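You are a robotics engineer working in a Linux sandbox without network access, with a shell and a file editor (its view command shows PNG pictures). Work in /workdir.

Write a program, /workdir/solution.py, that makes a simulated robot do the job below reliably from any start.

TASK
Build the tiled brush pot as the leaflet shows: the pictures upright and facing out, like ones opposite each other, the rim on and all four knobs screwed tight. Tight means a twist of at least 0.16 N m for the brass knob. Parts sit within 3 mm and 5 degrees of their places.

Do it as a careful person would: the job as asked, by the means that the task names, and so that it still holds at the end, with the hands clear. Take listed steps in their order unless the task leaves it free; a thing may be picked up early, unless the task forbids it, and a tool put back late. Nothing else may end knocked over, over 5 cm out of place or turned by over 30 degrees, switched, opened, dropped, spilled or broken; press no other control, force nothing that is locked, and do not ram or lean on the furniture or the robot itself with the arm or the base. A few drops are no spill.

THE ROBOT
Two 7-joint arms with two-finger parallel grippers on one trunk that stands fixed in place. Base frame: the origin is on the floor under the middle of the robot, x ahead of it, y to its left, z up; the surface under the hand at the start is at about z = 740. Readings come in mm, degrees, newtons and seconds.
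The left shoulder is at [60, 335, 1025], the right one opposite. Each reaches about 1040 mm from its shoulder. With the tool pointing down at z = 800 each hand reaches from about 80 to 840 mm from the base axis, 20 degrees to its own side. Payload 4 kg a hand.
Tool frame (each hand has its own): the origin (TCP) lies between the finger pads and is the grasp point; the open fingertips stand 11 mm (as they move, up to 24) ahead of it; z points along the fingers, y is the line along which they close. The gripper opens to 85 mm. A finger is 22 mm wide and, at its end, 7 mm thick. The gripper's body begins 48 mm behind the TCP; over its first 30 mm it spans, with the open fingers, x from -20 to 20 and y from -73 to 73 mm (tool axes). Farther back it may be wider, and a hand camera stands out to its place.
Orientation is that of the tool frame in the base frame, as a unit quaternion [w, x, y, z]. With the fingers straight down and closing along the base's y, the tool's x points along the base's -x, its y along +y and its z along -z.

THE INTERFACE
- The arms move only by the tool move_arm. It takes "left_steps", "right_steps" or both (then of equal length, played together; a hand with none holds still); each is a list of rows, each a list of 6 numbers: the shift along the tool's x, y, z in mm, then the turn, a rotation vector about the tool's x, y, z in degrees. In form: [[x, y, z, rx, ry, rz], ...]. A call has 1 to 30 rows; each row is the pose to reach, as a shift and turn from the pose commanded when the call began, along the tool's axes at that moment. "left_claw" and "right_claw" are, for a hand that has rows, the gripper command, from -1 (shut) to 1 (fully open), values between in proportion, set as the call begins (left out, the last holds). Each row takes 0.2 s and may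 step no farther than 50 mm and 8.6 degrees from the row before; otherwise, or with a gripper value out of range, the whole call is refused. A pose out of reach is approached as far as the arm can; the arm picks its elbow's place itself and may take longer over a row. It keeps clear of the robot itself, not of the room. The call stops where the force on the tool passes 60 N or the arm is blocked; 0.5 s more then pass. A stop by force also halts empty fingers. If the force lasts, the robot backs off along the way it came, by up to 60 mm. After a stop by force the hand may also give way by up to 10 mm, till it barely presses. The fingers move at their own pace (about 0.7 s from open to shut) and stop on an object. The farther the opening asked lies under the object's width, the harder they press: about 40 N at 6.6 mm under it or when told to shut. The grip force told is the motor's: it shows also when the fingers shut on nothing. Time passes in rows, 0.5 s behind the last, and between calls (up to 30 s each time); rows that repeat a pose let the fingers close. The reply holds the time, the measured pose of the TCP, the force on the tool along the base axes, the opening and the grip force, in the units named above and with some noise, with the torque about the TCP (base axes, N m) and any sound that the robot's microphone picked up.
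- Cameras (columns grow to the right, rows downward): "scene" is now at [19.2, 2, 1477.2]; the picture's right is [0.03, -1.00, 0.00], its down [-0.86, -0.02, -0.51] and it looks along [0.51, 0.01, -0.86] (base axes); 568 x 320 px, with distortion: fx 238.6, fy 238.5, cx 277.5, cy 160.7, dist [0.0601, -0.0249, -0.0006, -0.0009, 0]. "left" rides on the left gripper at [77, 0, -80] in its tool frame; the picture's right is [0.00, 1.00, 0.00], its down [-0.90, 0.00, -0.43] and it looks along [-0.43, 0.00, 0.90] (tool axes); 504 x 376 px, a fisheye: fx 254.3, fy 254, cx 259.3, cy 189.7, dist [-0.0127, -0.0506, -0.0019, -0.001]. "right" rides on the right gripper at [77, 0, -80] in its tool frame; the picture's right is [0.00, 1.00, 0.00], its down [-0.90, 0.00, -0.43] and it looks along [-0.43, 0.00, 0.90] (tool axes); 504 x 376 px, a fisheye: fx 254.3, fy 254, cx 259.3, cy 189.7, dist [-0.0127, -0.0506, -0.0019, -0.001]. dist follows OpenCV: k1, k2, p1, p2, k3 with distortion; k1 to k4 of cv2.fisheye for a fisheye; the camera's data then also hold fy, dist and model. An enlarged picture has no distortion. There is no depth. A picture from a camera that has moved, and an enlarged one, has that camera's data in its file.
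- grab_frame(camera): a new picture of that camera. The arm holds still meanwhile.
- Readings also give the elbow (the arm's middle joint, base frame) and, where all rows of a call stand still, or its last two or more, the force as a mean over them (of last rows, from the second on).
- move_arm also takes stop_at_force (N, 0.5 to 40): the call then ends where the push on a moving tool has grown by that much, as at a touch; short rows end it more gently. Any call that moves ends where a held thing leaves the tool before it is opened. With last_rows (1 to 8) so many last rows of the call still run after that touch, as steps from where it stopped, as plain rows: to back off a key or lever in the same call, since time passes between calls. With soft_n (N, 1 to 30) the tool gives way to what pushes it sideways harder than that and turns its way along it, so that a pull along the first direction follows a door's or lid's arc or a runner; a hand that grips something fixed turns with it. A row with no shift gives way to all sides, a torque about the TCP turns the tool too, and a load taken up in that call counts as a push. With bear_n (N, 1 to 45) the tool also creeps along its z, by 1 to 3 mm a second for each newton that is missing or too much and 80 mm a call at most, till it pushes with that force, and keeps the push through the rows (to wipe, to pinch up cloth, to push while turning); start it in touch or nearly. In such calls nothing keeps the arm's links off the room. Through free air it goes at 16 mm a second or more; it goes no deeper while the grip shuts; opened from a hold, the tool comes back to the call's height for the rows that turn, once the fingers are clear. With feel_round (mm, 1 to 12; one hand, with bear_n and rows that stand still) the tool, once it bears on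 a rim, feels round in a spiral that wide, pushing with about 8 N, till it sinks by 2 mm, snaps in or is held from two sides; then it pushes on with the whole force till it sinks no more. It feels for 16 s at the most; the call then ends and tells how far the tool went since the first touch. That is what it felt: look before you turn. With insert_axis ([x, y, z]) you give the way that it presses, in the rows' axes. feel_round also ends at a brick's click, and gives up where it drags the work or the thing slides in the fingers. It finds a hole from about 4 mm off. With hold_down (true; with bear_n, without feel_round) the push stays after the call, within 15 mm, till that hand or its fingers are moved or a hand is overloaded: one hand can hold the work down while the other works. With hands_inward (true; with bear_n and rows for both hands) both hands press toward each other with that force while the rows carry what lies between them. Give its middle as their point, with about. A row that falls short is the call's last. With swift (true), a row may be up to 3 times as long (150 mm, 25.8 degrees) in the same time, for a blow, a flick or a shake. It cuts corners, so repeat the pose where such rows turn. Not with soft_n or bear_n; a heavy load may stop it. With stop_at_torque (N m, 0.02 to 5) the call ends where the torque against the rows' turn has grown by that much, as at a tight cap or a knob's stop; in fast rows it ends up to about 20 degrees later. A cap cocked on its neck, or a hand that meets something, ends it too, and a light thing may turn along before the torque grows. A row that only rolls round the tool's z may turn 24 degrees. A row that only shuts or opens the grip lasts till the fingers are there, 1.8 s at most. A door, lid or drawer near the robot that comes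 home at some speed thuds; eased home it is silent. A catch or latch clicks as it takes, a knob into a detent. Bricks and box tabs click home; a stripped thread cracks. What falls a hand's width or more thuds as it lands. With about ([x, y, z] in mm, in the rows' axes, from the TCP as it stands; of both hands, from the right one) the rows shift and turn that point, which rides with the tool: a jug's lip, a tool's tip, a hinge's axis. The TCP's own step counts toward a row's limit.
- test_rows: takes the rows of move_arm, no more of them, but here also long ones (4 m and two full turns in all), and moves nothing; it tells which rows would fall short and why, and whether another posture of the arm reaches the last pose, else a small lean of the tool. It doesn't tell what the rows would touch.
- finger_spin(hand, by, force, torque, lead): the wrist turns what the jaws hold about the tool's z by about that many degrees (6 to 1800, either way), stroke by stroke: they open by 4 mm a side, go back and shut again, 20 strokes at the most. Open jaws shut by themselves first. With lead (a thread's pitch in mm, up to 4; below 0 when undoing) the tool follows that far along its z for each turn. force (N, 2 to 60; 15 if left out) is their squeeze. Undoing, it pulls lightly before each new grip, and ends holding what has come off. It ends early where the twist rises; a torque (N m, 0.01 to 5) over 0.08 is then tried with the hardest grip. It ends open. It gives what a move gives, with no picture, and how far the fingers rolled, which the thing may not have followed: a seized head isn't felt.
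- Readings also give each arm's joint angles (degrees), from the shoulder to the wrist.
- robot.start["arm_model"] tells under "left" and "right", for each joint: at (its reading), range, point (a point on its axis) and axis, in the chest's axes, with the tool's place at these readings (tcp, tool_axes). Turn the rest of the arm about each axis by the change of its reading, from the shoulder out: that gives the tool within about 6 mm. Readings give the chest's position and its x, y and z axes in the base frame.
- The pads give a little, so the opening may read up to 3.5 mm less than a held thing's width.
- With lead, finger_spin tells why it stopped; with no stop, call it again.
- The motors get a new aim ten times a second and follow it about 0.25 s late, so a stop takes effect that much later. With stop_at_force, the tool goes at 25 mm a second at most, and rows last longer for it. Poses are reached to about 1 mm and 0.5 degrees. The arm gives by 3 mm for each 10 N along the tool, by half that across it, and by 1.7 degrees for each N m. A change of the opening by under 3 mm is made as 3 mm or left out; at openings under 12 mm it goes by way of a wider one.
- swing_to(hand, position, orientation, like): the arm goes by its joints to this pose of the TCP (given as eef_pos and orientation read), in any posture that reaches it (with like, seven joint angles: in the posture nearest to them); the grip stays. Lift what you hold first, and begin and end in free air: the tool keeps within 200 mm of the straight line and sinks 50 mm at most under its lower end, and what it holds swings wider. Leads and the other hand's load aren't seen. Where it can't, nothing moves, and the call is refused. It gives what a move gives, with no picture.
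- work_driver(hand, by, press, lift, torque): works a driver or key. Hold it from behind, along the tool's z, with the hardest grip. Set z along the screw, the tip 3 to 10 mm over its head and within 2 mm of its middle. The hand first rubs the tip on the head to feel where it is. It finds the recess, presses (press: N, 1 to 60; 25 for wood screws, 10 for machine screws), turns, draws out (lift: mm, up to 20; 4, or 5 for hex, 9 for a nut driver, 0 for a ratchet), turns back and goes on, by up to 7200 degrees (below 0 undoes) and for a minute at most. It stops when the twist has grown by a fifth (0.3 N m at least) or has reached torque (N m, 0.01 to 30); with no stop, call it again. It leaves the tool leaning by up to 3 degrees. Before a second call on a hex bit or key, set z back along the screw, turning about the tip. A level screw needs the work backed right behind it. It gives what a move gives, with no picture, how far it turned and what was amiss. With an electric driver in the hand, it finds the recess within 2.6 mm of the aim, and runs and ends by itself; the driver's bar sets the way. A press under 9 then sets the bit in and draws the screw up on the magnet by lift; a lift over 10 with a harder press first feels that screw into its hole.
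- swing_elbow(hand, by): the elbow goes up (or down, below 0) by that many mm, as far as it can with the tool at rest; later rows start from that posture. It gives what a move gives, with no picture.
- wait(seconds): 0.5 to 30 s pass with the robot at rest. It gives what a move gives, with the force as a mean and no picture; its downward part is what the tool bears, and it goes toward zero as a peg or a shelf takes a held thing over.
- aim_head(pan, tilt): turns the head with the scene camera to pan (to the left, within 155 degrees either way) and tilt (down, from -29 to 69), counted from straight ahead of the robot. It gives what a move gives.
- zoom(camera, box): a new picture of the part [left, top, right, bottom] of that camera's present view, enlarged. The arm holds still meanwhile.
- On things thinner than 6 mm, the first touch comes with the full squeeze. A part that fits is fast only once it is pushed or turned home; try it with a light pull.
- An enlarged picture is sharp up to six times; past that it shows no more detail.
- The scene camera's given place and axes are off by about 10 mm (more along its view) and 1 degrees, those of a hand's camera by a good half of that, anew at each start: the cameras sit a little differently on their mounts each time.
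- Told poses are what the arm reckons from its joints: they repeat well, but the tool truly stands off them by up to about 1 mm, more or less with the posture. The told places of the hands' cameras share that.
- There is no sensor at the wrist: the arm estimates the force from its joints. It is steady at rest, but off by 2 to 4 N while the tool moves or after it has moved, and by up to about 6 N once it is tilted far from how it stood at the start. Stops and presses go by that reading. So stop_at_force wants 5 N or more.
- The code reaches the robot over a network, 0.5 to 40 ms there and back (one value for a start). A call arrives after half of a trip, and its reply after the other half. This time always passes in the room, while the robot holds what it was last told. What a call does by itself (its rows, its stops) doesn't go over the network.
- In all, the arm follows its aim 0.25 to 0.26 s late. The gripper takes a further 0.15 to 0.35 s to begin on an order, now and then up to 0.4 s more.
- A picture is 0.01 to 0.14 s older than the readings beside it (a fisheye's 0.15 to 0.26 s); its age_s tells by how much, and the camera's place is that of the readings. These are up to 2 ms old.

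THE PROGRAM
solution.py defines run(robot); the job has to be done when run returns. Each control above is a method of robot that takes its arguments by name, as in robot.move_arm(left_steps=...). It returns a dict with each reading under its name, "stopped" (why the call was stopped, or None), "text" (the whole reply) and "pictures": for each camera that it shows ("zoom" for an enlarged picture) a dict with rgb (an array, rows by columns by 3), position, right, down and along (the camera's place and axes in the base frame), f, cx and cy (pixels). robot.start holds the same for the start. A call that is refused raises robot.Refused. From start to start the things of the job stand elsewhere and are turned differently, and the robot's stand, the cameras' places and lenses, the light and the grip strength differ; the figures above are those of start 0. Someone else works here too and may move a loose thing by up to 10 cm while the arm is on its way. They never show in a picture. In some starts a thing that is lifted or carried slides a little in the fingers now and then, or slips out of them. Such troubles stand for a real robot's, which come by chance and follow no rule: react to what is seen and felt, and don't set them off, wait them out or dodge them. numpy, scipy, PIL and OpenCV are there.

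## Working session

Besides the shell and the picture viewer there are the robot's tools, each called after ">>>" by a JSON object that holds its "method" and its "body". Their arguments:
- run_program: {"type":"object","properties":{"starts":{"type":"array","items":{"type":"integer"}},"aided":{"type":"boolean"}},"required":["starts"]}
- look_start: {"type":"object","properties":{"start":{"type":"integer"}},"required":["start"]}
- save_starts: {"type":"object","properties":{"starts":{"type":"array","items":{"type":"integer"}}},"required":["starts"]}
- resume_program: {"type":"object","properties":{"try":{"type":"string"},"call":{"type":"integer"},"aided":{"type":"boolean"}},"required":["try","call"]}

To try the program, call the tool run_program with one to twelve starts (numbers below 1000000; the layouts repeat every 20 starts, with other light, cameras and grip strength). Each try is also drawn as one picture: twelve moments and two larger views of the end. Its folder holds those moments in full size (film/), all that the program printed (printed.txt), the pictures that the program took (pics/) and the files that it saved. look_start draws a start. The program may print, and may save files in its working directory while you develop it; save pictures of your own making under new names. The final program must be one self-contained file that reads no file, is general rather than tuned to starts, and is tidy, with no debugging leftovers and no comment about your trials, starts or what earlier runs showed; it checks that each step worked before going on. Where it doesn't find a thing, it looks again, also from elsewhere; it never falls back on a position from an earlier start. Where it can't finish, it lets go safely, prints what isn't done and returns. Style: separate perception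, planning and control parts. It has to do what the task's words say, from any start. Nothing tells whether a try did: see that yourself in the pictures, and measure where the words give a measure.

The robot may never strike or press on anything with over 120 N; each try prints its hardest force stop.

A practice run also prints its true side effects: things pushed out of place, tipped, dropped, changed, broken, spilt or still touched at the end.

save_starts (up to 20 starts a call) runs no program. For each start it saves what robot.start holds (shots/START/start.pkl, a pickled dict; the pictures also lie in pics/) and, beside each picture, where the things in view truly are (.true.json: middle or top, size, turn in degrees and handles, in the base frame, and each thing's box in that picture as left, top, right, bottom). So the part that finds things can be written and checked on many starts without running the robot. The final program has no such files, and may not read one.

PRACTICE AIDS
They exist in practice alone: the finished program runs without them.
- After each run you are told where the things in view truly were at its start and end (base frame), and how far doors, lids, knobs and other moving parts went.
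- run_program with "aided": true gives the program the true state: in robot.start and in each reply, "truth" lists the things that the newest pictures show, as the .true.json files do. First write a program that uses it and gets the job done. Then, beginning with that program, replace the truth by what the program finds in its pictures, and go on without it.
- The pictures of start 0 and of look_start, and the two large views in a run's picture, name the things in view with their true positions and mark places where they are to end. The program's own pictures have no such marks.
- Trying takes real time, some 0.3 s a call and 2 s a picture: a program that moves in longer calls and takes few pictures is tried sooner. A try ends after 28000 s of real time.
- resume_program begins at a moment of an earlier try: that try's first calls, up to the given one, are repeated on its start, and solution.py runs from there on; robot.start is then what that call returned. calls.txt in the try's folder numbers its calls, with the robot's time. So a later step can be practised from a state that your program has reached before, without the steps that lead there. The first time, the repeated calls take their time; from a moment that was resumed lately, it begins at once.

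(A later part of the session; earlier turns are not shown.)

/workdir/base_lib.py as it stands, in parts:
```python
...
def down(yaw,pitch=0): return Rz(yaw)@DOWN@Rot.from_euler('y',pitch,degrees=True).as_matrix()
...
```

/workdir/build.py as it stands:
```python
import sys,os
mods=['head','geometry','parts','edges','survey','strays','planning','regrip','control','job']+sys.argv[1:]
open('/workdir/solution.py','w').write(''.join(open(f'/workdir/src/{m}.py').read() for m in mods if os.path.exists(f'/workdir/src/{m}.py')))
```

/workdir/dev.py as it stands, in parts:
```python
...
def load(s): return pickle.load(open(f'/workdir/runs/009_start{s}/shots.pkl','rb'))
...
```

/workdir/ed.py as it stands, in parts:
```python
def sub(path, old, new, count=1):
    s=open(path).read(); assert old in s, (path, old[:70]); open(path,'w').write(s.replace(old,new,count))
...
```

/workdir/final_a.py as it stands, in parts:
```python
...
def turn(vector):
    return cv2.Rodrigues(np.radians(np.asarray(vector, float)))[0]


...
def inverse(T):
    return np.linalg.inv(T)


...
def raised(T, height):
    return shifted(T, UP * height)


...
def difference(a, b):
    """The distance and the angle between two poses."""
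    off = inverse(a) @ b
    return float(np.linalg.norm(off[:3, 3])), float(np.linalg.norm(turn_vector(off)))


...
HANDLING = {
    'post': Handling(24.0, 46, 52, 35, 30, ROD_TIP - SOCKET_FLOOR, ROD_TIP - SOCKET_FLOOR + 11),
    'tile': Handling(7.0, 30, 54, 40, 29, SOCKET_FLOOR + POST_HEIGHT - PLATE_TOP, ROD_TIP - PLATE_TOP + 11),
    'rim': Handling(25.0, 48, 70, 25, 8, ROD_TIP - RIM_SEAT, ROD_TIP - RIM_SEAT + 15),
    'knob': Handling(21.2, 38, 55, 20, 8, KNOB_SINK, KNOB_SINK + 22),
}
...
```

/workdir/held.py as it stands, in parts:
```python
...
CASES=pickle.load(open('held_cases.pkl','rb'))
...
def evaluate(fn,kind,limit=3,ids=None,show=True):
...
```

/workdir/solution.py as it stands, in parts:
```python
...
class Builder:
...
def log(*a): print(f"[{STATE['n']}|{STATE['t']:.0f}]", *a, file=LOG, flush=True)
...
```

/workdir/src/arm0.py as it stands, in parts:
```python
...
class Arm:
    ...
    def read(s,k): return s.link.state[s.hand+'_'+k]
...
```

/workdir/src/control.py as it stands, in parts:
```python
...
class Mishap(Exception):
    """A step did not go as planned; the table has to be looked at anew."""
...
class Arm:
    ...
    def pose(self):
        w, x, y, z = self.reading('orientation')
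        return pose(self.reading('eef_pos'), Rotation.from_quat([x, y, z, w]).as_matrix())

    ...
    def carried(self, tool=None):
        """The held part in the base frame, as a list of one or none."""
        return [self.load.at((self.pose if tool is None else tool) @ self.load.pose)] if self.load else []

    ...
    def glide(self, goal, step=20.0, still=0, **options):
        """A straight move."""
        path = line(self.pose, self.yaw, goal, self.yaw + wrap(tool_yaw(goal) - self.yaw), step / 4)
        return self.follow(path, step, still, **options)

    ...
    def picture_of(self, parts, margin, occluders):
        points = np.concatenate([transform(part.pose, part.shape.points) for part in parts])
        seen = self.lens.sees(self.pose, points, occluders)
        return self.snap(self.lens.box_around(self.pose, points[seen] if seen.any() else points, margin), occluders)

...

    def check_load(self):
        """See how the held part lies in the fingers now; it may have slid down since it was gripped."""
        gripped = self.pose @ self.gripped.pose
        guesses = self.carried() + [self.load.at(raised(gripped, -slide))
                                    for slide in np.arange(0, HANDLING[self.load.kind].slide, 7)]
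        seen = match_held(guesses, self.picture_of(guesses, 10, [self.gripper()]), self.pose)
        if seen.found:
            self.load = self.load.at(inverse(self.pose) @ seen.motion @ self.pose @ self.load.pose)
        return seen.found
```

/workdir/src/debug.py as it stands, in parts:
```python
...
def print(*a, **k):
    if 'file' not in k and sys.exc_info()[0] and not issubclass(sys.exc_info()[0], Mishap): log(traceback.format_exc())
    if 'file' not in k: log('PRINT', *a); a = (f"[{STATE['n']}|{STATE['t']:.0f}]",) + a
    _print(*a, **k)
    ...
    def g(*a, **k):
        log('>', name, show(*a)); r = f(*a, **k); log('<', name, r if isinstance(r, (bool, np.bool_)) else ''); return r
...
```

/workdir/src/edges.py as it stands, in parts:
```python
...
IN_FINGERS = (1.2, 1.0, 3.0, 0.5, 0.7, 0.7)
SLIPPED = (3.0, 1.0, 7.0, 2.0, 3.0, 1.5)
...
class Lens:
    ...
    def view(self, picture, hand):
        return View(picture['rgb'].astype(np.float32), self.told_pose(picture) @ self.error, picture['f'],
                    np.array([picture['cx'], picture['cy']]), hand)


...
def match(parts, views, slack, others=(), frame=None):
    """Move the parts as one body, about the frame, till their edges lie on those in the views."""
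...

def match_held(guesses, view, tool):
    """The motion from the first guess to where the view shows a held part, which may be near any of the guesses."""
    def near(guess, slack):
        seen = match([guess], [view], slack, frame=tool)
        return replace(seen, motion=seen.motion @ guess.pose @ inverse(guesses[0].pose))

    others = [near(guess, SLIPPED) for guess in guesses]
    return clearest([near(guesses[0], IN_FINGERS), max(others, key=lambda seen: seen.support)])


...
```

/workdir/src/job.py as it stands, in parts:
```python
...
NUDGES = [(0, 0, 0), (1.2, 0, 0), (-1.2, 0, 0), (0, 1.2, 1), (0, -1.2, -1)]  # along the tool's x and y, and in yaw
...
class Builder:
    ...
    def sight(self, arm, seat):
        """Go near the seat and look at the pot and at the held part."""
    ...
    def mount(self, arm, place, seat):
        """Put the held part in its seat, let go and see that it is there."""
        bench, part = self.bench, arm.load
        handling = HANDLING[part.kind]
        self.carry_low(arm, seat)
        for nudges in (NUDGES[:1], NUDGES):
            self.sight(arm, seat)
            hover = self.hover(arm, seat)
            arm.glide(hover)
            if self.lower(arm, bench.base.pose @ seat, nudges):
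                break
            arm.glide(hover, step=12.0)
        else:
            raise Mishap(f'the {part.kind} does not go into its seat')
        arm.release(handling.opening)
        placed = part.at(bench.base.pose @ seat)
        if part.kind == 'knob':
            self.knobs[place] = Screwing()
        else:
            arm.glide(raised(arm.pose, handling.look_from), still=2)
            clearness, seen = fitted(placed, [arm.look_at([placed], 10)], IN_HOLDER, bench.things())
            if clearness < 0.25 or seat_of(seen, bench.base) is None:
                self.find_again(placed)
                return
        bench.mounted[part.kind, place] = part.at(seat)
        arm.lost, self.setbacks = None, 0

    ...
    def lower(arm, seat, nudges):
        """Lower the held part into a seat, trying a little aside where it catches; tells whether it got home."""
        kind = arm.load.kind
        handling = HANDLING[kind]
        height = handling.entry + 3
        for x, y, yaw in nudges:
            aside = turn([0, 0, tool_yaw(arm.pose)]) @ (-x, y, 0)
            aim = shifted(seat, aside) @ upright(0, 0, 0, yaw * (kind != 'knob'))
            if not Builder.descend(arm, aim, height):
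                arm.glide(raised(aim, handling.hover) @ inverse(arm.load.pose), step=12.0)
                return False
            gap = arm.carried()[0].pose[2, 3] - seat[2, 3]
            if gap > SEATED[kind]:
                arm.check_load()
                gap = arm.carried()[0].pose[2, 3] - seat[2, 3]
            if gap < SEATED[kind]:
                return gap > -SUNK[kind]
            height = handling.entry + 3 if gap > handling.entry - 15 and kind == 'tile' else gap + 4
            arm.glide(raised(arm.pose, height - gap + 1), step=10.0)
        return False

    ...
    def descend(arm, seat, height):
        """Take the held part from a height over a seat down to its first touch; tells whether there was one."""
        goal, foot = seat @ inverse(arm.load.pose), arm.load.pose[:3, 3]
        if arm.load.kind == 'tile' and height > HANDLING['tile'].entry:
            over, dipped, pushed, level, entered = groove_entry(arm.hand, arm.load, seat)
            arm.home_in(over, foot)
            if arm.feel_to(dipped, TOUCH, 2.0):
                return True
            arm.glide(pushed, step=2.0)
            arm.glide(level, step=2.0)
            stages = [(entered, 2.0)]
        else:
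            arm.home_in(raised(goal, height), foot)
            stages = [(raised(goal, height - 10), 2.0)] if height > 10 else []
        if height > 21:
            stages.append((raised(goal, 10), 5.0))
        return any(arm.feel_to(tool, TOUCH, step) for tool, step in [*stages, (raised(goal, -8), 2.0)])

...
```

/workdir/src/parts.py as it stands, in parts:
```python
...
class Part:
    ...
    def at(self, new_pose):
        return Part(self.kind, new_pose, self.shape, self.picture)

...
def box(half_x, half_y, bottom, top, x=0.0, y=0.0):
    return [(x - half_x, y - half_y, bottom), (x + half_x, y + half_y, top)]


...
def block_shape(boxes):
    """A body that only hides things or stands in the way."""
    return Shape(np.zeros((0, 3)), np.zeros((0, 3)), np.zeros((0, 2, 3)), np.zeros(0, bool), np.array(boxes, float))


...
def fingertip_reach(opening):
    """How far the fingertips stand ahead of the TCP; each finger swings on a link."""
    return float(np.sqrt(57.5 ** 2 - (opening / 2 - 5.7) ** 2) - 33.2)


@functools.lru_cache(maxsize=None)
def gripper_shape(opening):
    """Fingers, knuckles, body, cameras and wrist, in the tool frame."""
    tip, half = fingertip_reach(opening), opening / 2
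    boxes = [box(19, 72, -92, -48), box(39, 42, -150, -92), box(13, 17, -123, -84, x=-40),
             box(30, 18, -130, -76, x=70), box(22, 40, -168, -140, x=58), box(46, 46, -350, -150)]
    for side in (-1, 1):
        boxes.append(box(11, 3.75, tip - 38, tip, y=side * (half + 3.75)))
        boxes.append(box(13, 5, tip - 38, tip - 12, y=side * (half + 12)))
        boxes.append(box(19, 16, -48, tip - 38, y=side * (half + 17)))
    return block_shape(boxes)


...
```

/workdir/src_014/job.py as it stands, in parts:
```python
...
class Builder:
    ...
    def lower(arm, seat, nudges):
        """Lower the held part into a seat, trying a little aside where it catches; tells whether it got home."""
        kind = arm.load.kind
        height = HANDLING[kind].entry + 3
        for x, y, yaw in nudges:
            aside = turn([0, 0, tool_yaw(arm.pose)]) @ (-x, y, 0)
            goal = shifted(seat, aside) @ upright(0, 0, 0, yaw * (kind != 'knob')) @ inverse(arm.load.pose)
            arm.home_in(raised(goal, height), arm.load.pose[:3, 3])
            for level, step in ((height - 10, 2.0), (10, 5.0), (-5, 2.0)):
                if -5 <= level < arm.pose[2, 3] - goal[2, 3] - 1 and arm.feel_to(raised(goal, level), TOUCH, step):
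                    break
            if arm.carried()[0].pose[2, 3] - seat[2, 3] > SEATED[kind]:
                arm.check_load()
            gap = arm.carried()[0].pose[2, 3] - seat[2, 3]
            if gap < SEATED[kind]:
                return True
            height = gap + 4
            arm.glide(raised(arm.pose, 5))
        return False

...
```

```bash
cd /workdir && cp -r src src_a && python - <<'EOF'
from ed import sub, between
sub('src/parts.py','''@functools.lru_cache(maxsize=None)
def gripper_shape(opening):
    """Fingers, knuckles, body, cameras and wrist, in the tool frame."""
    tip, half = fingertip_reach(opening), opening / 2
    boxes = [box(19, 72, -92, -48), box(39, 42, -150, -92), box(13, 17, -123, -84, x=-40),
             box(30, 18, -130, -76, x=70), box(22, 40, -168, -140, x=58), box(46, 46, -350, -150)]
    for side in (-1, 1):
        boxes.append(box(11, 3.75, tip - 38, tip, y=side * (half + 3.75)))
        boxes.append(box(13, 5, tip - 38, tip - 12, y=side * (half + 12)))
        boxes.append(box(19, 16, -48, tip - 38, y=side * (half + 17)))
    return block_shape(boxes)
''','''def fingers_shape(opening):
    tip, half = fingertip_reach(opening), opening / 2
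    pads = [box(11, 3.75, tip - 38, tip, y=side * (half + 3.75)) for side in (-1, 1)]
    backs = [box(13, 5, tip - 38, tip - 12, y=side * (half + 12)) for side in (-1, 1)]
    return block_shape(pads + backs)


@functools.lru_cache(maxsize=None)
def gripper_shape(opening):
    """Fingers, knuckles, body, cameras and wrist, in the tool frame."""
    knuckles = [box(19, 16, -48, fingertip_reach(opening) - 38, y=side * (opening / 2 + 17)) for side in (-1, 1)]
    body = [box(19, 72, -92, -48), box(39, 42, -150, -92), box(13, 17, -123, -84, x=-40),
            box(30, 18, -130, -76, x=70), box(22, 40, -168, -140, x=58), box(46, 46, -350, -150)]
    return block_shape([*fingers_shape(opening).boxes, *knuckles, *body])
''')
sub('src/edges.py','''def match_held(guesses, view, tool):
    """The motion from the first guess to where the view shows a held part, which may be near any of the guesses."""
    def near(guess, slack):
        seen = match([guess], [view], slack, frame=tool)
        return replace(seen, motion=seen.motion @ guess.pose @ inverse(guesses[0].pose))

    others = [near(guess, SLIPPED) for guess in guesses]
''','''def match_held(guesses, slack, view, tool):
    """The motion from the first guess to where the view shows a held part, which may be near any of the guesses."""
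    def near(guess, leeway):
        seen = match([guess], [view], leeway, frame=tool)
        return replace(seen, motion=seen.motion @ guess.pose @ inverse(guesses[0].pose))

    others = [near(guess, slack) for guess in guesses]
''')
s=open('src/control.py').read()
i=s.index('    def check_load(self):')
s=s[:i]+'''    def spot_load(self, pivots, slides, slack):
        """The held part as a picture shows it, or None; it may have turned between the pads and slid down."""
        turned = [self.pose @ pose(rotation=turn([0, pivot, 0])) @ self.gripped.pose for pivot in pivots]
        guesses = self.carried() + [self.load.at(raised(one, -slide)) for one in turned for slide in slides]
        fingers = Part('gripper', self.pose, fingers_shape(self.opening))
        seen = match_held(guesses, slack, self.picture_of(guesses, 10, [fingers]), self.pose)
        return self.load.at(inverse(self.pose) @ seen.motion @ guesses[0].pose) if seen.found else None

    def check_load(self):
        """See how far the held part has slid; tells whether it was made out.

        A tile shows only its edge, which is easily taken for things behind it, so it is allowed little leeway.
        """
        kind = self.load.kind
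        seen = self.spot_load([0], np.arange(0, HANDLING[kind].slide, 5), IN_FINGERS if kind == 'tile' else SLIPPED)
        self.load = seen or self.load
        return seen is not None

    def load_has_turned(self):
        """Whether a touch has turned the held part between the pads; if so, its pose is brought roughly up to date."""
        seen = self.spot_load(range(-24, 25, 8), (0, 11, 22), SLIPPED)
        if seen is None or difference(seen.pose, self.load.pose)[1] < 3:
            return False
        self.load = self.gripped = seen
        return True
'''
open('src/control.py','w').write(s)
sub('src/job.py','''        for nudges in (NUDGES[:1], NUDGES):
            self.sight(arm, seat)
            hover''','''        series = [[nudge] for nudge in NUDGES] if part.kind == 'tile' else [NUDGES]
        for attempt, nudges in enumerate([NUDGES[:1], *series]):
            self.sight(arm, seat)
            if attempt and part.kind == 'tile' and arm.load_has_turned():
                raise Mishap('the tile has turned in the fingers')
            hover''')
sub('src/job.py','''            height = handling.entry + 3 if gap > handling.entry - 15 and kind == 'tile' else gap + 4
            arm.glide(raised(arm.pose, height - gap + 1), step=10.0)
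''','''            height = gap + 4
            arm.glide(raised(arm.pose, 5), step=10.0)
''')
sub('src/job.py',"        if arm.load.kind == 'tile' and height > HANDLING['tile'].entry:\n","        if arm.load.kind == 'tile':\n")
EOF
cat > t53.py <<'EOF'
from held import *
def spot(view,tool,b,g,pivots,slides,slack,w):
    view.hand=[Part('gripper',tool,fingers_shape(w))]
    turned=[tool@pose(rotation=turn([0,p,0]))@inverse(tool)@g.pose for p in pivots]
    guesses=[b]+[b.at(raised(o,-s)) for o in turned for s in slides]
    seen=match_held(guesses,slack,view,tool)
    return (b.at(seen.motion@b.pose) if seen.found else b),seen.support
def new(view,tool,b,g,c):
    k=b.kind
    if k=='tile': b=g
    return spot(view,tool,b,g,[0],np.arange(0,HANDLING[k].slide,5),IN_FINGERS if k=='tile' else SLIPPED,c['view']['width'])
def turned(view,tool,b,g,c):
    p,s=new(view,tool,b,g,c)
    q,s2=spot(view,tool,p,g,range(-24,25,8),(0,11,22),SLIPPED,c['view']['width'])
    if s2>0.25 and difference(p.pose,q.pose)[1]>=3: print('TURNED',c['run'],c['vi'],round(s,2),round(s2,2),flush=True); return q,s2
    return p,s
if sys.argv[1]=='t':
    evaluate(turned,'tile',ids=[i for i,c in enumerate(CASES) if c['kind']=='tile' and c['run']>='016' and c['view']['tool'][2,3]>950])
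else:
    for k in ('rim','knob','post'): evaluate(new,k,2.6)
EOF
time python t53.py t; time python t53.py o
```

```text
TURNED 027_start49 65 0.41 0.54
TURNED 040_start76 79 0.37 0.67
TURNED 040_start76 81 0.44 0.67
TURNED 040_start76 82 0.45 0.68
TURNED 040_start76 83 0.3 0.57
TURNED 040_start76 87 0.29 0.59
128 rms(clipped) [1.17, 0.89, 1.06, 0.89] bad 5 cpu 2.434576764249999
516 027_start49 65 7 [ -3.2  -0.1  23.8 -10.1] [-3.  -0.   2.  -3.8] 0.54 17
517 027_start49 67 5 [-8.5  0.8 23.8 -1.3] [-9.1  0.9  5.9 -1.9] 0.50 6
523 027_start49 73 5 [-13.2   1.5  22.    3.2] [-13.2   1.5  22.    3.2] 0.23 2
763 040_start76 83 17 [-12.   -0.5 -10.1 -34.2] [ -6.4   0.3  -8.8 -15.4] 0.57 36
767 040_start76 87 17 [-12.4   0.1 -11.  -35.6] [ -7.3   0.8  -9.8 -15.9] 0.59 37
40 rms(clipped) [0.69, 0.69, 0.44, 0.28] bad 0 cpu 0.7213917608
163 rms(clipped) [0.86, 0.85, 0.45, 0.62] bad 2 cpu 0.3602350305705522
395 024_start35 100 0 [-0.3  1.   1.   0. ] [0.  2.6 0.1 0.2] 0.47 0
548 028_start45 78 30 [ 0.4  0.4  0.1 -0.4] [-0.5 -0.5  0.8 -2.8] 0.60 3
236 rms(clipped) [0.7, 0.63, 0.46, 0.31] bad 0 cpu 0.9829432798601699
real	2m38.186s
user	5m11.015s
sys	0m2.445s

real	2m43.181s
user	5m12.190s
sys	0m10.851s
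```

```bash
cd /workdir && cat > src/exp13.py <<'EOF'
_lower2 = Builder.lower
KN = dict(n=0)
def lower2(arm, seat, nudges):
    if arm.load.kind == 'tile':
        KN['n'] += 1
        if KN['n'] in (2, 5):
            log('KNOCK'); seat = seat @ pose((10 if KN['n'] == 2 else -10, 0, -22))
            _lower2(arm, seat, nudges); return False
    return _lower2(arm, seat, nudges)
Builder.lower = staticmethod(lower2)
EOF
python build.py debug exp12 exp13 && python -c "import ast;ast.parse(open('solution.py').read())"
```

```text
(no output)
```

>>> {"method": "run_program", "body": {"starts": [76,71,77], "aided": true}}

```text
start 76: the program ran to its end; ended at 909 s after 597 calls; force stops 0; side effects: none; picture: runs/041_start76/film.png
truly, at the start (base frame, mm): pot base middle [506.0, 100.0, 809.0], turned 180.0 degrees; grooved post middle [303.0, 259.0, 804.0], turned -97.0 degrees; tall fish tile middle [393.0, -252.0, 802.0], turned -60.0 degrees; grooved post middle [364.0, 251.0, 804.0], turned -7.0 degrees; tall flower tile middle [446.0, -221.0, 802.0], turned -60.0 degrees; grooved post middle [426.0, 243.0, 804.0], turned -97.0 degrees; tall fish tile middle [500.0, -190.0, 802.0], turned -60.0 degrees; grooved post middle [487.0, 235.0, 804.0], turned 173.0 degrees; tall flower tile middle [554.0, -159.0, 802.0], turned -60.0 degrees; square rim middle [362.0, 399.0, 746.0], turned 13.0 degrees; brass knob middle [299.0, -139.0, 749.0], turned -63.0 degrees; brass knob middle [529.0, -67.0, 749.0], turned 21.0 degrees; brass knob middle [278.0, -62.0, 749.0], turned -53.0 degrees; brass knob middle [309.0, -261.0, 749.0], turned -144.0 degrees; tile rack middle [473.0, -205.0, 759.0], turned -60.0 degrees; peg stand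 middle [395.0, 247.0, 757.0], turned -97.0 degrees
truly, at the end (base frame, mm): pot base middle [480.0, 99.0, 809.0], turned 179.0 degrees; grooved post middle [436.0, 145.0, 804.0], turned -91.0 degrees; tall fish tile middle [479.0, 54.0, 807.0], turned -1.0 degrees; grooved post middle [524.0, 54.0, 804.0], turned 91.0 degrees; tall flower tile middle [435.0, 101.0, 807.0], turned -92.0 degrees; grooved post middle [434.0, 55.0, 804.0], turned -2.0 degrees; tall fish tile middle [480.0, 145.0, 807.0], turned 179.0 degrees; grooved post middle [525.0, 144.0, 804.0], turned 178.0 degrees; tall flower tile middle [524.0, 99.0, 807.0], turned 89.0 degrees; square rim middle [362.0, 399.0, 746.0], turned 13.0 degrees; brass knob middle [299.0, -139.0, 749.0], turned -63.0 degrees; brass knob middle [529.0, -67.0, 749.0], turned 21.0 degrees; brass knob middle [278.0, -62.0, 749.0], turned -53.0 degrees; brass knob middle [309.0, -261.0, 749.0], turned -144.0 degrees; unfired yellow dish middle [371.0, 640.0, 750.0], turned -95.0 degrees; unfired yellow dish middle [284.0, 640.0, 750.0], turned -83.0 degrees
[235|362] Looking again: the tile has turned in the fingers.
[255|390] Looking again: the tile is not where it was put.
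[482|717] Looking again: the tile has turned in the fingers.
[502|744] Looking again: the tile is not where it was put.
[597|909] The pot is built; its knobs bore twists of [0.0, 0.0, 0.0, 0.0] N m.
end t 909.2 calls 597 pictures 162 cpu 84 MB 493

start 71: the program ran to its end; ended at 865 s after 559 calls; force stops 0; side effects: none; picture: runs/041_start71/film.png
truly, at the start (base frame, mm): pot base middle [571.0, -9.0, 809.0], turned 108.0 degrees; grooved post middle [402.0, 127.0, 804.0], turned -86.0 degrees; tall fish tile middle [358.0, -265.0, 802.0], turned -95.0 degrees; grooved post middle [464.0, 132.0, 804.0], turned 4.0 degrees; tall flower tile middle [420.0, -271.0, 802.0], turned -95.0 degrees; grooved post middle [526.0, 137.0, 804.0], turned -86.0 degrees; tall fish tile middle [482.0, -276.0, 802.0], turned -95.0 degrees; grooved post middle [588.0, 142.0, 804.0], turned -176.0 degrees; tall flower tile middle [543.0, -282.0, 802.0], turned -95.0 degrees; square rim middle [525.0, 360.0, 746.0], turned 69.0 degrees; brass knob middle [401.0, -362.0, 749.0], turned 166.0 degrees; brass knob middle [403.0, -3.0, 749.0], turned 141.0 degrees; brass knob middle [469.0, -521.0, 749.0], turned -115.0 degrees; brass knob middle [456.0, -425.0, 749.0], turned -30.0 degrees; peg stand middle [495.0, 135.0, 757.0], turned -86.0 degrees; tile rack middle [451.0, -273.0, 759.0], turned -95.0 degrees
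truly, at the end (base frame, mm): pot base middle [568.0, -11.0, 809.0], turned 109.0 degrees; grooved post middle [511.0, 17.0, 804.0], turned -73.0 degrees; tall fish tile middle [611.0, 3.0, 807.0], turned 108.0 degrees; grooved post middle [539.0, -68.0, 804.0], turned 20.0 degrees; tall flower tile middle [554.0, 30.0, 807.0], turned -161.0 degrees; grooved post middle [597.0, 45.0, 804.0], turned -161.0 degrees; tall fish tile middle [524.0, -26.0, 807.0], turned -71.0 degrees; grooved post middle [625.0, -40.0, 804.0], turned 109.0 degrees; tall flower tile middle [582.0, -54.0, 807.0], turned 18.0 degrees; square rim middle [525.0, 360.0, 746.0], turned 69.0 degrees; brass knob middle [401.0, -362.0, 749.0], turned 166.0 degrees; brass knob middle [403.0, -3.0, 749.0], turned 141.0 degrees; brass knob middle [469.0, -521.0, 749.0], turned -115.0 degrees; brass knob middle [456.0, -425.0, 749.0], turned -30.0 degrees; unfired yellow dish middle [384.0, 540.0, 750.0], turned -83.0 degrees; unfired yellow dish middle [471.0, 540.0, 750.0], turned -95.0 degrees
[230|344] Looking again: the tile has turned in the fingers.
[251|374] Looking again: the tile is not where it was put.
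[486|745] Looking again: the tile has turned in the fingers.
[559|865] The pot is built; its knobs bore twists of [0.0, 0.0, 0.0, 0.0] N m.
end t 864.7 calls 559 pictures 142 cpu 80 MB 473

start 77: the program ran to its end; ended at 532 s after 323 calls; force stops 0; side effects: none; picture: runs/041_start77/film.png
truly, at the start (base frame, mm): pot base middle [576.0, -54.0, 809.0], turned -66.0 degrees; grooved post middle [466.0, 117.0, 804.0], turned -99.0 degrees; tall fish tile middle [393.0, -235.0, 802.0], turned -87.0 degrees; grooved post middle [527.0, 107.0, 804.0], turned -9.0 degrees; tall flower tile middle [455.0, -232.0, 802.0], turned -87.0 degrees; grooved post middle [589.0, 98.0, 804.0], turned -99.0 degrees; tall fish tile middle [516.0, -229.0, 802.0], turned -87.0 degrees; grooved post middle [650.0, 88.0, 804.0], turned 171.0 degrees; tall flower tile middle [578.0, -226.0, 802.0], turned -87.0 degrees; square rim middle [589.0, 241.0, 746.0], turned -177.0 degrees; brass knob middle [353.0, -118.0, 749.0], turned -128.0 degrees; brass knob middle [586.0, -442.0, 749.0], turned -44.0 degrees; brass knob middle [469.0, -494.0, 749.0], turned 33.0 degrees; brass knob middle [667.0, -259.0, 749.0], turned 118.0 degrees; tile rack middle [486.0, -231.0, 759.0], turned -87.0 degrees; peg stand middle [558.0, 102.0, 757.0], turned -99.0 degrees
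truly, at the end (base frame, mm): pot base middle [575.0, -62.0, 809.0], turned -61.0 degrees; grooved post middle [636.0, -80.0, 804.0], turned 120.0 degrees; tall fish tile middle [614.0, -41.0, 807.0], turned 119.0 degrees; grooved post middle [592.0, -1.0, 804.0], turned -151.0 degrees; tall flower tile middle [454.0, -232.0, 802.0], turned -87.0 degrees; grooved post middle [558.0, -124.0, 804.0], turned 29.0 degrees; tall fish tile middle [732.0, -393.0, 790.0], turned -62.0 degrees; grooved post middle [514.0, -45.0, 804.0], turned -59.0 degrees; tall flower tile middle [578.0, -226.0, 802.0], turned -87.0 degrees; square rim middle [589.0, 241.0, 746.0], turned -177.0 degrees; brass knob middle [353.0, -118.0, 749.0], turned -128.0 degrees; brass knob middle [586.0, -442.0, 749.0], turned -44.0 degrees; brass knob middle [469.0, -494.0, 749.0], turned 33.0 degrees; brass knob middle [667.0, -259.0, 749.0], turned 118.0 degrees; unfired teal cup middle [469.0, 580.0, 762.0], turned -95.0 degrees; unfired yellow dish middle [384.0, 490.0, 750.0], turned -83.0 degrees
[226|358] Looking again: the tile has turned in the fingers.
[248|387] Looking again: the tile is not where it was put.
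[321|526] Looking again: the tile is not where it was.
[323|532] Not done: 1 fish tile(s) not in place.
[323|532] Not done: 2 flower tile(s) not in place.
end t 532.2 calls 323 pictures 92 cpu 49 MB 470
```

```bash
cd /workdir && for s in 76 71 77; do echo == $s; awk '/KNOCK/{f=1} f' runs/041_start$s/log.txt | grep "LOAD\|GAP\|PRINT\|> pick\|REC\|> put_down\|KNOCK\|set_right" | cut -c1-190 | head -$([ $s = 77 ] && echo 40 || echo 32); done
```

```text
== 76
[217|343] KNOCK
[228|356] LOAD tile True v 55 mid [514.1  54.9 864.2] tilt 0.1 yaw 1.1 | truth (array([-9.1,  0.1, 30.8]), 17, 1.0)
[229|358] GAP tile False 84.6 1
[234|362] LOAD tile True v 57 mid [504.7  54.6 970. ] tilt 1.1 yaw 1.2 | truth (array([-6.7,  0.4, 22. ]), 17, 1.0)
[235|362] PRINT Looking again: the tile has turned in the fingers.
[235|362] > put_down 
[236|362] LOAD tile True v 59 mid [505.6  54.  932.7] tilt 12.7 yaw 1.6 | truth (array([-7.6,  1. , 59.3]), 17, 1.0)
[241|369] LOAD tile True v 60 mid [ 546.  -369.9  826.6] tilt 0.2 yaw -34.0 | truth (array([-17. ,  11.9,  58.4]), 30, -35.0)
[255|390] REC None [61, 62, 63] | truth ('tall fish tile', [570.0, -386.0, 790.0], 0, -35.0)
[255|390] PRINT Looking again: the tile is not where it was put.
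[289|450] REC None [76, 77, 78] | truth ('tall fish tile', [509.0, 142.0, 807.0], 0, -177.0)
[295|461] REC None [79, 80, 81] | truth ('tall fish tile', [509.0, 142.0, 807.0], 0, -177.0)
[304|485] REC tile fish [ 571.3 -386.2  789.9] tilt 0 [82, 83, 84] | truth ('tall fish tile', [570.0, -386.0, 790.0], 0, -35.0)
[304|485] > pick ('right', 'tile', array([ 571.5, -386.2,  740.6]), 0, 'tilt', 0)
[313|497] LOAD tile True v 86 mid [ 571.  -386.7  830.8] tilt 0.5 yaw -35.1 | truth (array([-1. , -0.3, -0.8]), 0, -35.0)
[321|508] LOAD tile True v 88 mid [515.6  52.3 953.3] tilt 0.4 yaw 4.0 | truth (array([-1.6, -0.3, -1.3]), 0, 4.0)
[332|527] GAP tile True 1.5 1
[335|530] > pick ('right', 'tile', array([ 556.1, -157.2,  752.8]), 1, 'tilt', 15)
[343|540] LOAD tile True v 91 mid [ 556.7 -158.6  841.9] tilt 1.1 yaw -60.3 | truth (array([-1.7, -0.4, -0.9]), 1, -60.0)
[351|553] LOAD tile True v 93 mid [560.3  81.3 961.4] tilt 0.2 yaw 94.1 | truth (array([-0.3, -0.3, -0.4]), 0, 94.0)
[361|571] GAP tile True 1.4 1
[364|574] > pick ('right', 'tile', array([ 447.9, -220.6,  752.6]), 3, 'tilt', 0)
[373|585] LOAD tile True v 96 mid [ 448.9 -219.9  841.9] tilt 0.5 yaw -60.2 | truth (array([-0.9, -0.1,  0.1]), 0, -60.0)
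[381|593] LOAD tile True v 98 mid [467.8  96.2 959.7] tilt 0.6 yaw -86.9 | truth (array([-0.8, -0.2, -0.7]), 1, -87.0)
[382|595] KNOCK
[393|608] LOAD tile True v 99 mid [466.7 103.1 870.6] tilt 0.4 yaw -87.2 | truth (array([-0.7, -9.1, 26.4]), 15, -88.0)
[394|609] GAP tile False 88.0 1
[411|639] LOAD tile True v 106 mid [436.4  98.5 958.1] tilt 0.0 yaw -90.5 | truth (array([-1.4, -7.5, 26.9]), 15, -91.0)
[422|653] LOAD tile True v 108 mid [437.1  97.6 868. ] tilt 0.4 yaw -90.7 | truth (array([-1.1, -5.6, 28. ]), 16, -91.0)
[423|654] GAP tile False 66.1 1
[428|658] LOAD tile True v 110 mid [437.6  98.8 959.9] tilt 1.3 yaw -90.7 | truth (array([-1.6, -3.8, 29.1]), 15, -91.0)
[439|672] LOAD tile True v 112 mid [436.5  98.8 888.2] tilt 0.6 yaw -91.0 | truth (array([-0.5, -4.8, 27.8]), 17, -91.0)
== 71
[211|324] KNOCK
[223|340] LOAD tile False v 55 mid [532.2 -34.8 865. ] tilt 0.5 yaw -71.8 | truth (array([-1.2,  6.8, 33. ]), 14, -72.0)
[224|341] GAP tile False 86.0 1
[229|344] LOAD tile True v 57 mid [526.9 -21.8 956.8] tilt 1.5 yaw -71.7 | truth (array([-0.9,  5.8, 36.2]), 13, -71.0)
[230|344] PRINT Looking again: the tile has turned in the fingers.
[230|344] > put_down 
[231|344] LOAD tile True v 59 mid [529.4 -29.  938.4] tilt 19.2 yaw -71.8 | truth (array([-3.4, 13. , 55.6]), 13, -71.0)
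[236|352] LOAD tile True v 60 mid [ 719.5 -370.1  820.1] tilt 0.2 yaw -122.8 | truth (array([-2.5, -4.9, 64.9]), 6, -123.0)
[251|374] REC None [61, 62, 63] | truth ('tall fish tile', [768.0, -297.0, 777.0], 90, 147.0)
[251|374] PRINT Looking again: the tile is not where it was put.
[288|441] REC None [76, 77, 78] | truth ('tall fish tile', [768.0, -297.0, 777.0], 90, 147.0)
[294|454] REC None [79, 80, 81] | truth ('tall fish tile', [608.0, 0.0, 807.0], 0, 113.0)
[300|462] REC None [82, 83, 84] | truth ('tall fish tile', [608.0, 0.0, 807.0], 0, 113.0)
[306|473] REC None [85, 86, 87] | truth ('tall fish tile', [608.0, 0.0, 807.0], 0, 113.0)
[314|493] REC tile fish [ 767.2 -296.7  777.6] tilt 90 [88, 89, 90] | truth ('tall fish tile', [768.0, -297.0, 777.0], 90, 147.0)
[314|493] > set_right tile fish [ 767.2 -296.7  777.6] tilt 90
[329|518]   fit#304 set_right tilex1 v91x1 s0.73 d[0.3 0.3 1. ] r[-0.2  0.1  0.2] vs truth [-0.5  0.7  1.7] yaw 90.1
[333|524] > put_down 
[334|524] LOAD tile True v 92 mid [ 766.5 -295.8  797.4] tilt 90.3 yaw -122.0 | truth (array([ 0.5, -0.2, -0.4]), 90, 15.0)
[338|528] LOAD tile True v 93 mid [ 602.7 -478.8  817.7] tilt 90.0 yaw -60.3 | truth (array([ 1.3, -0.2, -0.7]), 90, -111.0)
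[353|552] REC tile fish [ 604.7 -480.3  777.6] tilt 90 [94, 95, 96] | truth ('tall fish tile', [606.0, -480.0, 777.0], 90, -150.0)
[353|552] < set_right True
[353|552] > set_right tile fish [ 604.7 -480.3  777.6] tilt 90
[360|571]   fit#326 set_right tilex1 v97x1 s0.61 d[ 0.1  0.9 -0.1] r[-0.1 -0.   0.1] vs truth [-1.2  0.6  0.6] yaw 90.0
[364|577] > put_down 
[365|577] LOAD tile True v 98 mid [ 605.1 -480.2  797.8] tilt 89.9 yaw -60.4 | truth (array([ 0.9, -0.8, -0.8]), 90, -147.0)
[370|584] LOAD tile True v 99 mid [ 603.6 -480.5  829.6] tilt 0.1 yaw -104.5 | truth (array([ 0.4,  0.5, -0.6]), 0, -105.0)
[385|607] REC tile fish [ 603.9 -479.5  789.9] tilt 0 [100, 101, 102] | truth ('tall fish tile', [605.0, -480.0, 790.0], 0, -105.0)
[385|607] < set_right True
[385|607] > pick ('right', 'tile', array([ 603.8, -479.4,  740.7]), 3, 'tilt', 0)
[394|622] LOAD tile True v 104 mid [ 603.6 -478.9  830.5] tilt 0.4 yaw -105.3 | truth (array([ 0.4, -1.1, -0.5]), 0, -105.0)
[402|632] LOAD tile True v 106 mid [524.9 -36.5 960.2] tilt 0.7 yaw -67.0 | truth (array([ 1.1,  0.5, -0.2]), 0, -67.0)
== 77
[207|339] KNOCK
[219|353] LOAD tile False v 55 mid [542.6 -83.6 866.4] tilt 0.4 yaw -66.5 | truth (array([-3.6,  7.6, 31.6]), 14, -67.0)
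[220|354] GAP tile False 87.5 1
[225|358] LOAD tile False v 57 mid [537.  -72.2 960.4] tilt 0.3 yaw -66.5 | truth (array([-3. ,  7.2, 31.6]), 13, -67.0)
[226|358] PRINT Looking again: the tile has turned in the fingers.
[226|358] > put_down 
[227|358] LOAD tile True v 59 mid [534.6 -66.2 951.3] tilt 5.0 yaw -67.8 | truth (array([-0.6,  1.2, 40.7]), 13, -67.0)
[232|366] LOAD tile True v 60 mid [ 719.7 -369.2  829.4] tilt 0.1 yaw -63.0 | truth (array([-3.7,  4.2, 39.6]), 18, -62.0)
[248|387] REC None [61, 62, 63] | truth ('tall fish tile', [732.0, -393.0, 790.0], 0, -62.0)
[248|387] PRINT Looking again: the tile is not where it was put.
[286|454] REC None [76, 77, 78] | truth ('tall fish tile', [732.0, -393.0, 790.0], 0, -62.0)
[292|464] REC None [79, 80, 81] | truth ('tall flower tile', [578.0, -226.0, 802.0], 0, -87.0)
[298|476] REC None [82, 83, 84] | truth ('tall fish tile', [614.0, -41.0, 807.0], 0, 119.0)
[304|485] REC None [85, 86, 87] | truth ('tall fish tile', [614.0, -41.0, 807.0], 0, 119.0)
[314|512] REC tile fish [579.  238.7 749.3] tilt 89 [88, 89, 90] | truth ('tall fish tile', [614.0, -41.0, 807.0], 0, 119.0)
[314|512] > set_right tile fish [579.  238.7 749.3] tilt 89
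[321|526]   fit#304 set_right tilex1 v91x1 s0.00 d[0. 0. 0.] r[0. 0. 0.] vs truth [-35.  279.7 -57.7] yaw -25.1
[321|526] PRINT Looking again: the tile is not where it was.
[323|532] PRINT Not done: 1 fish tile(s) not in place.
[323|532] PRINT Not done: 2 flower tile(s) not in place.
```

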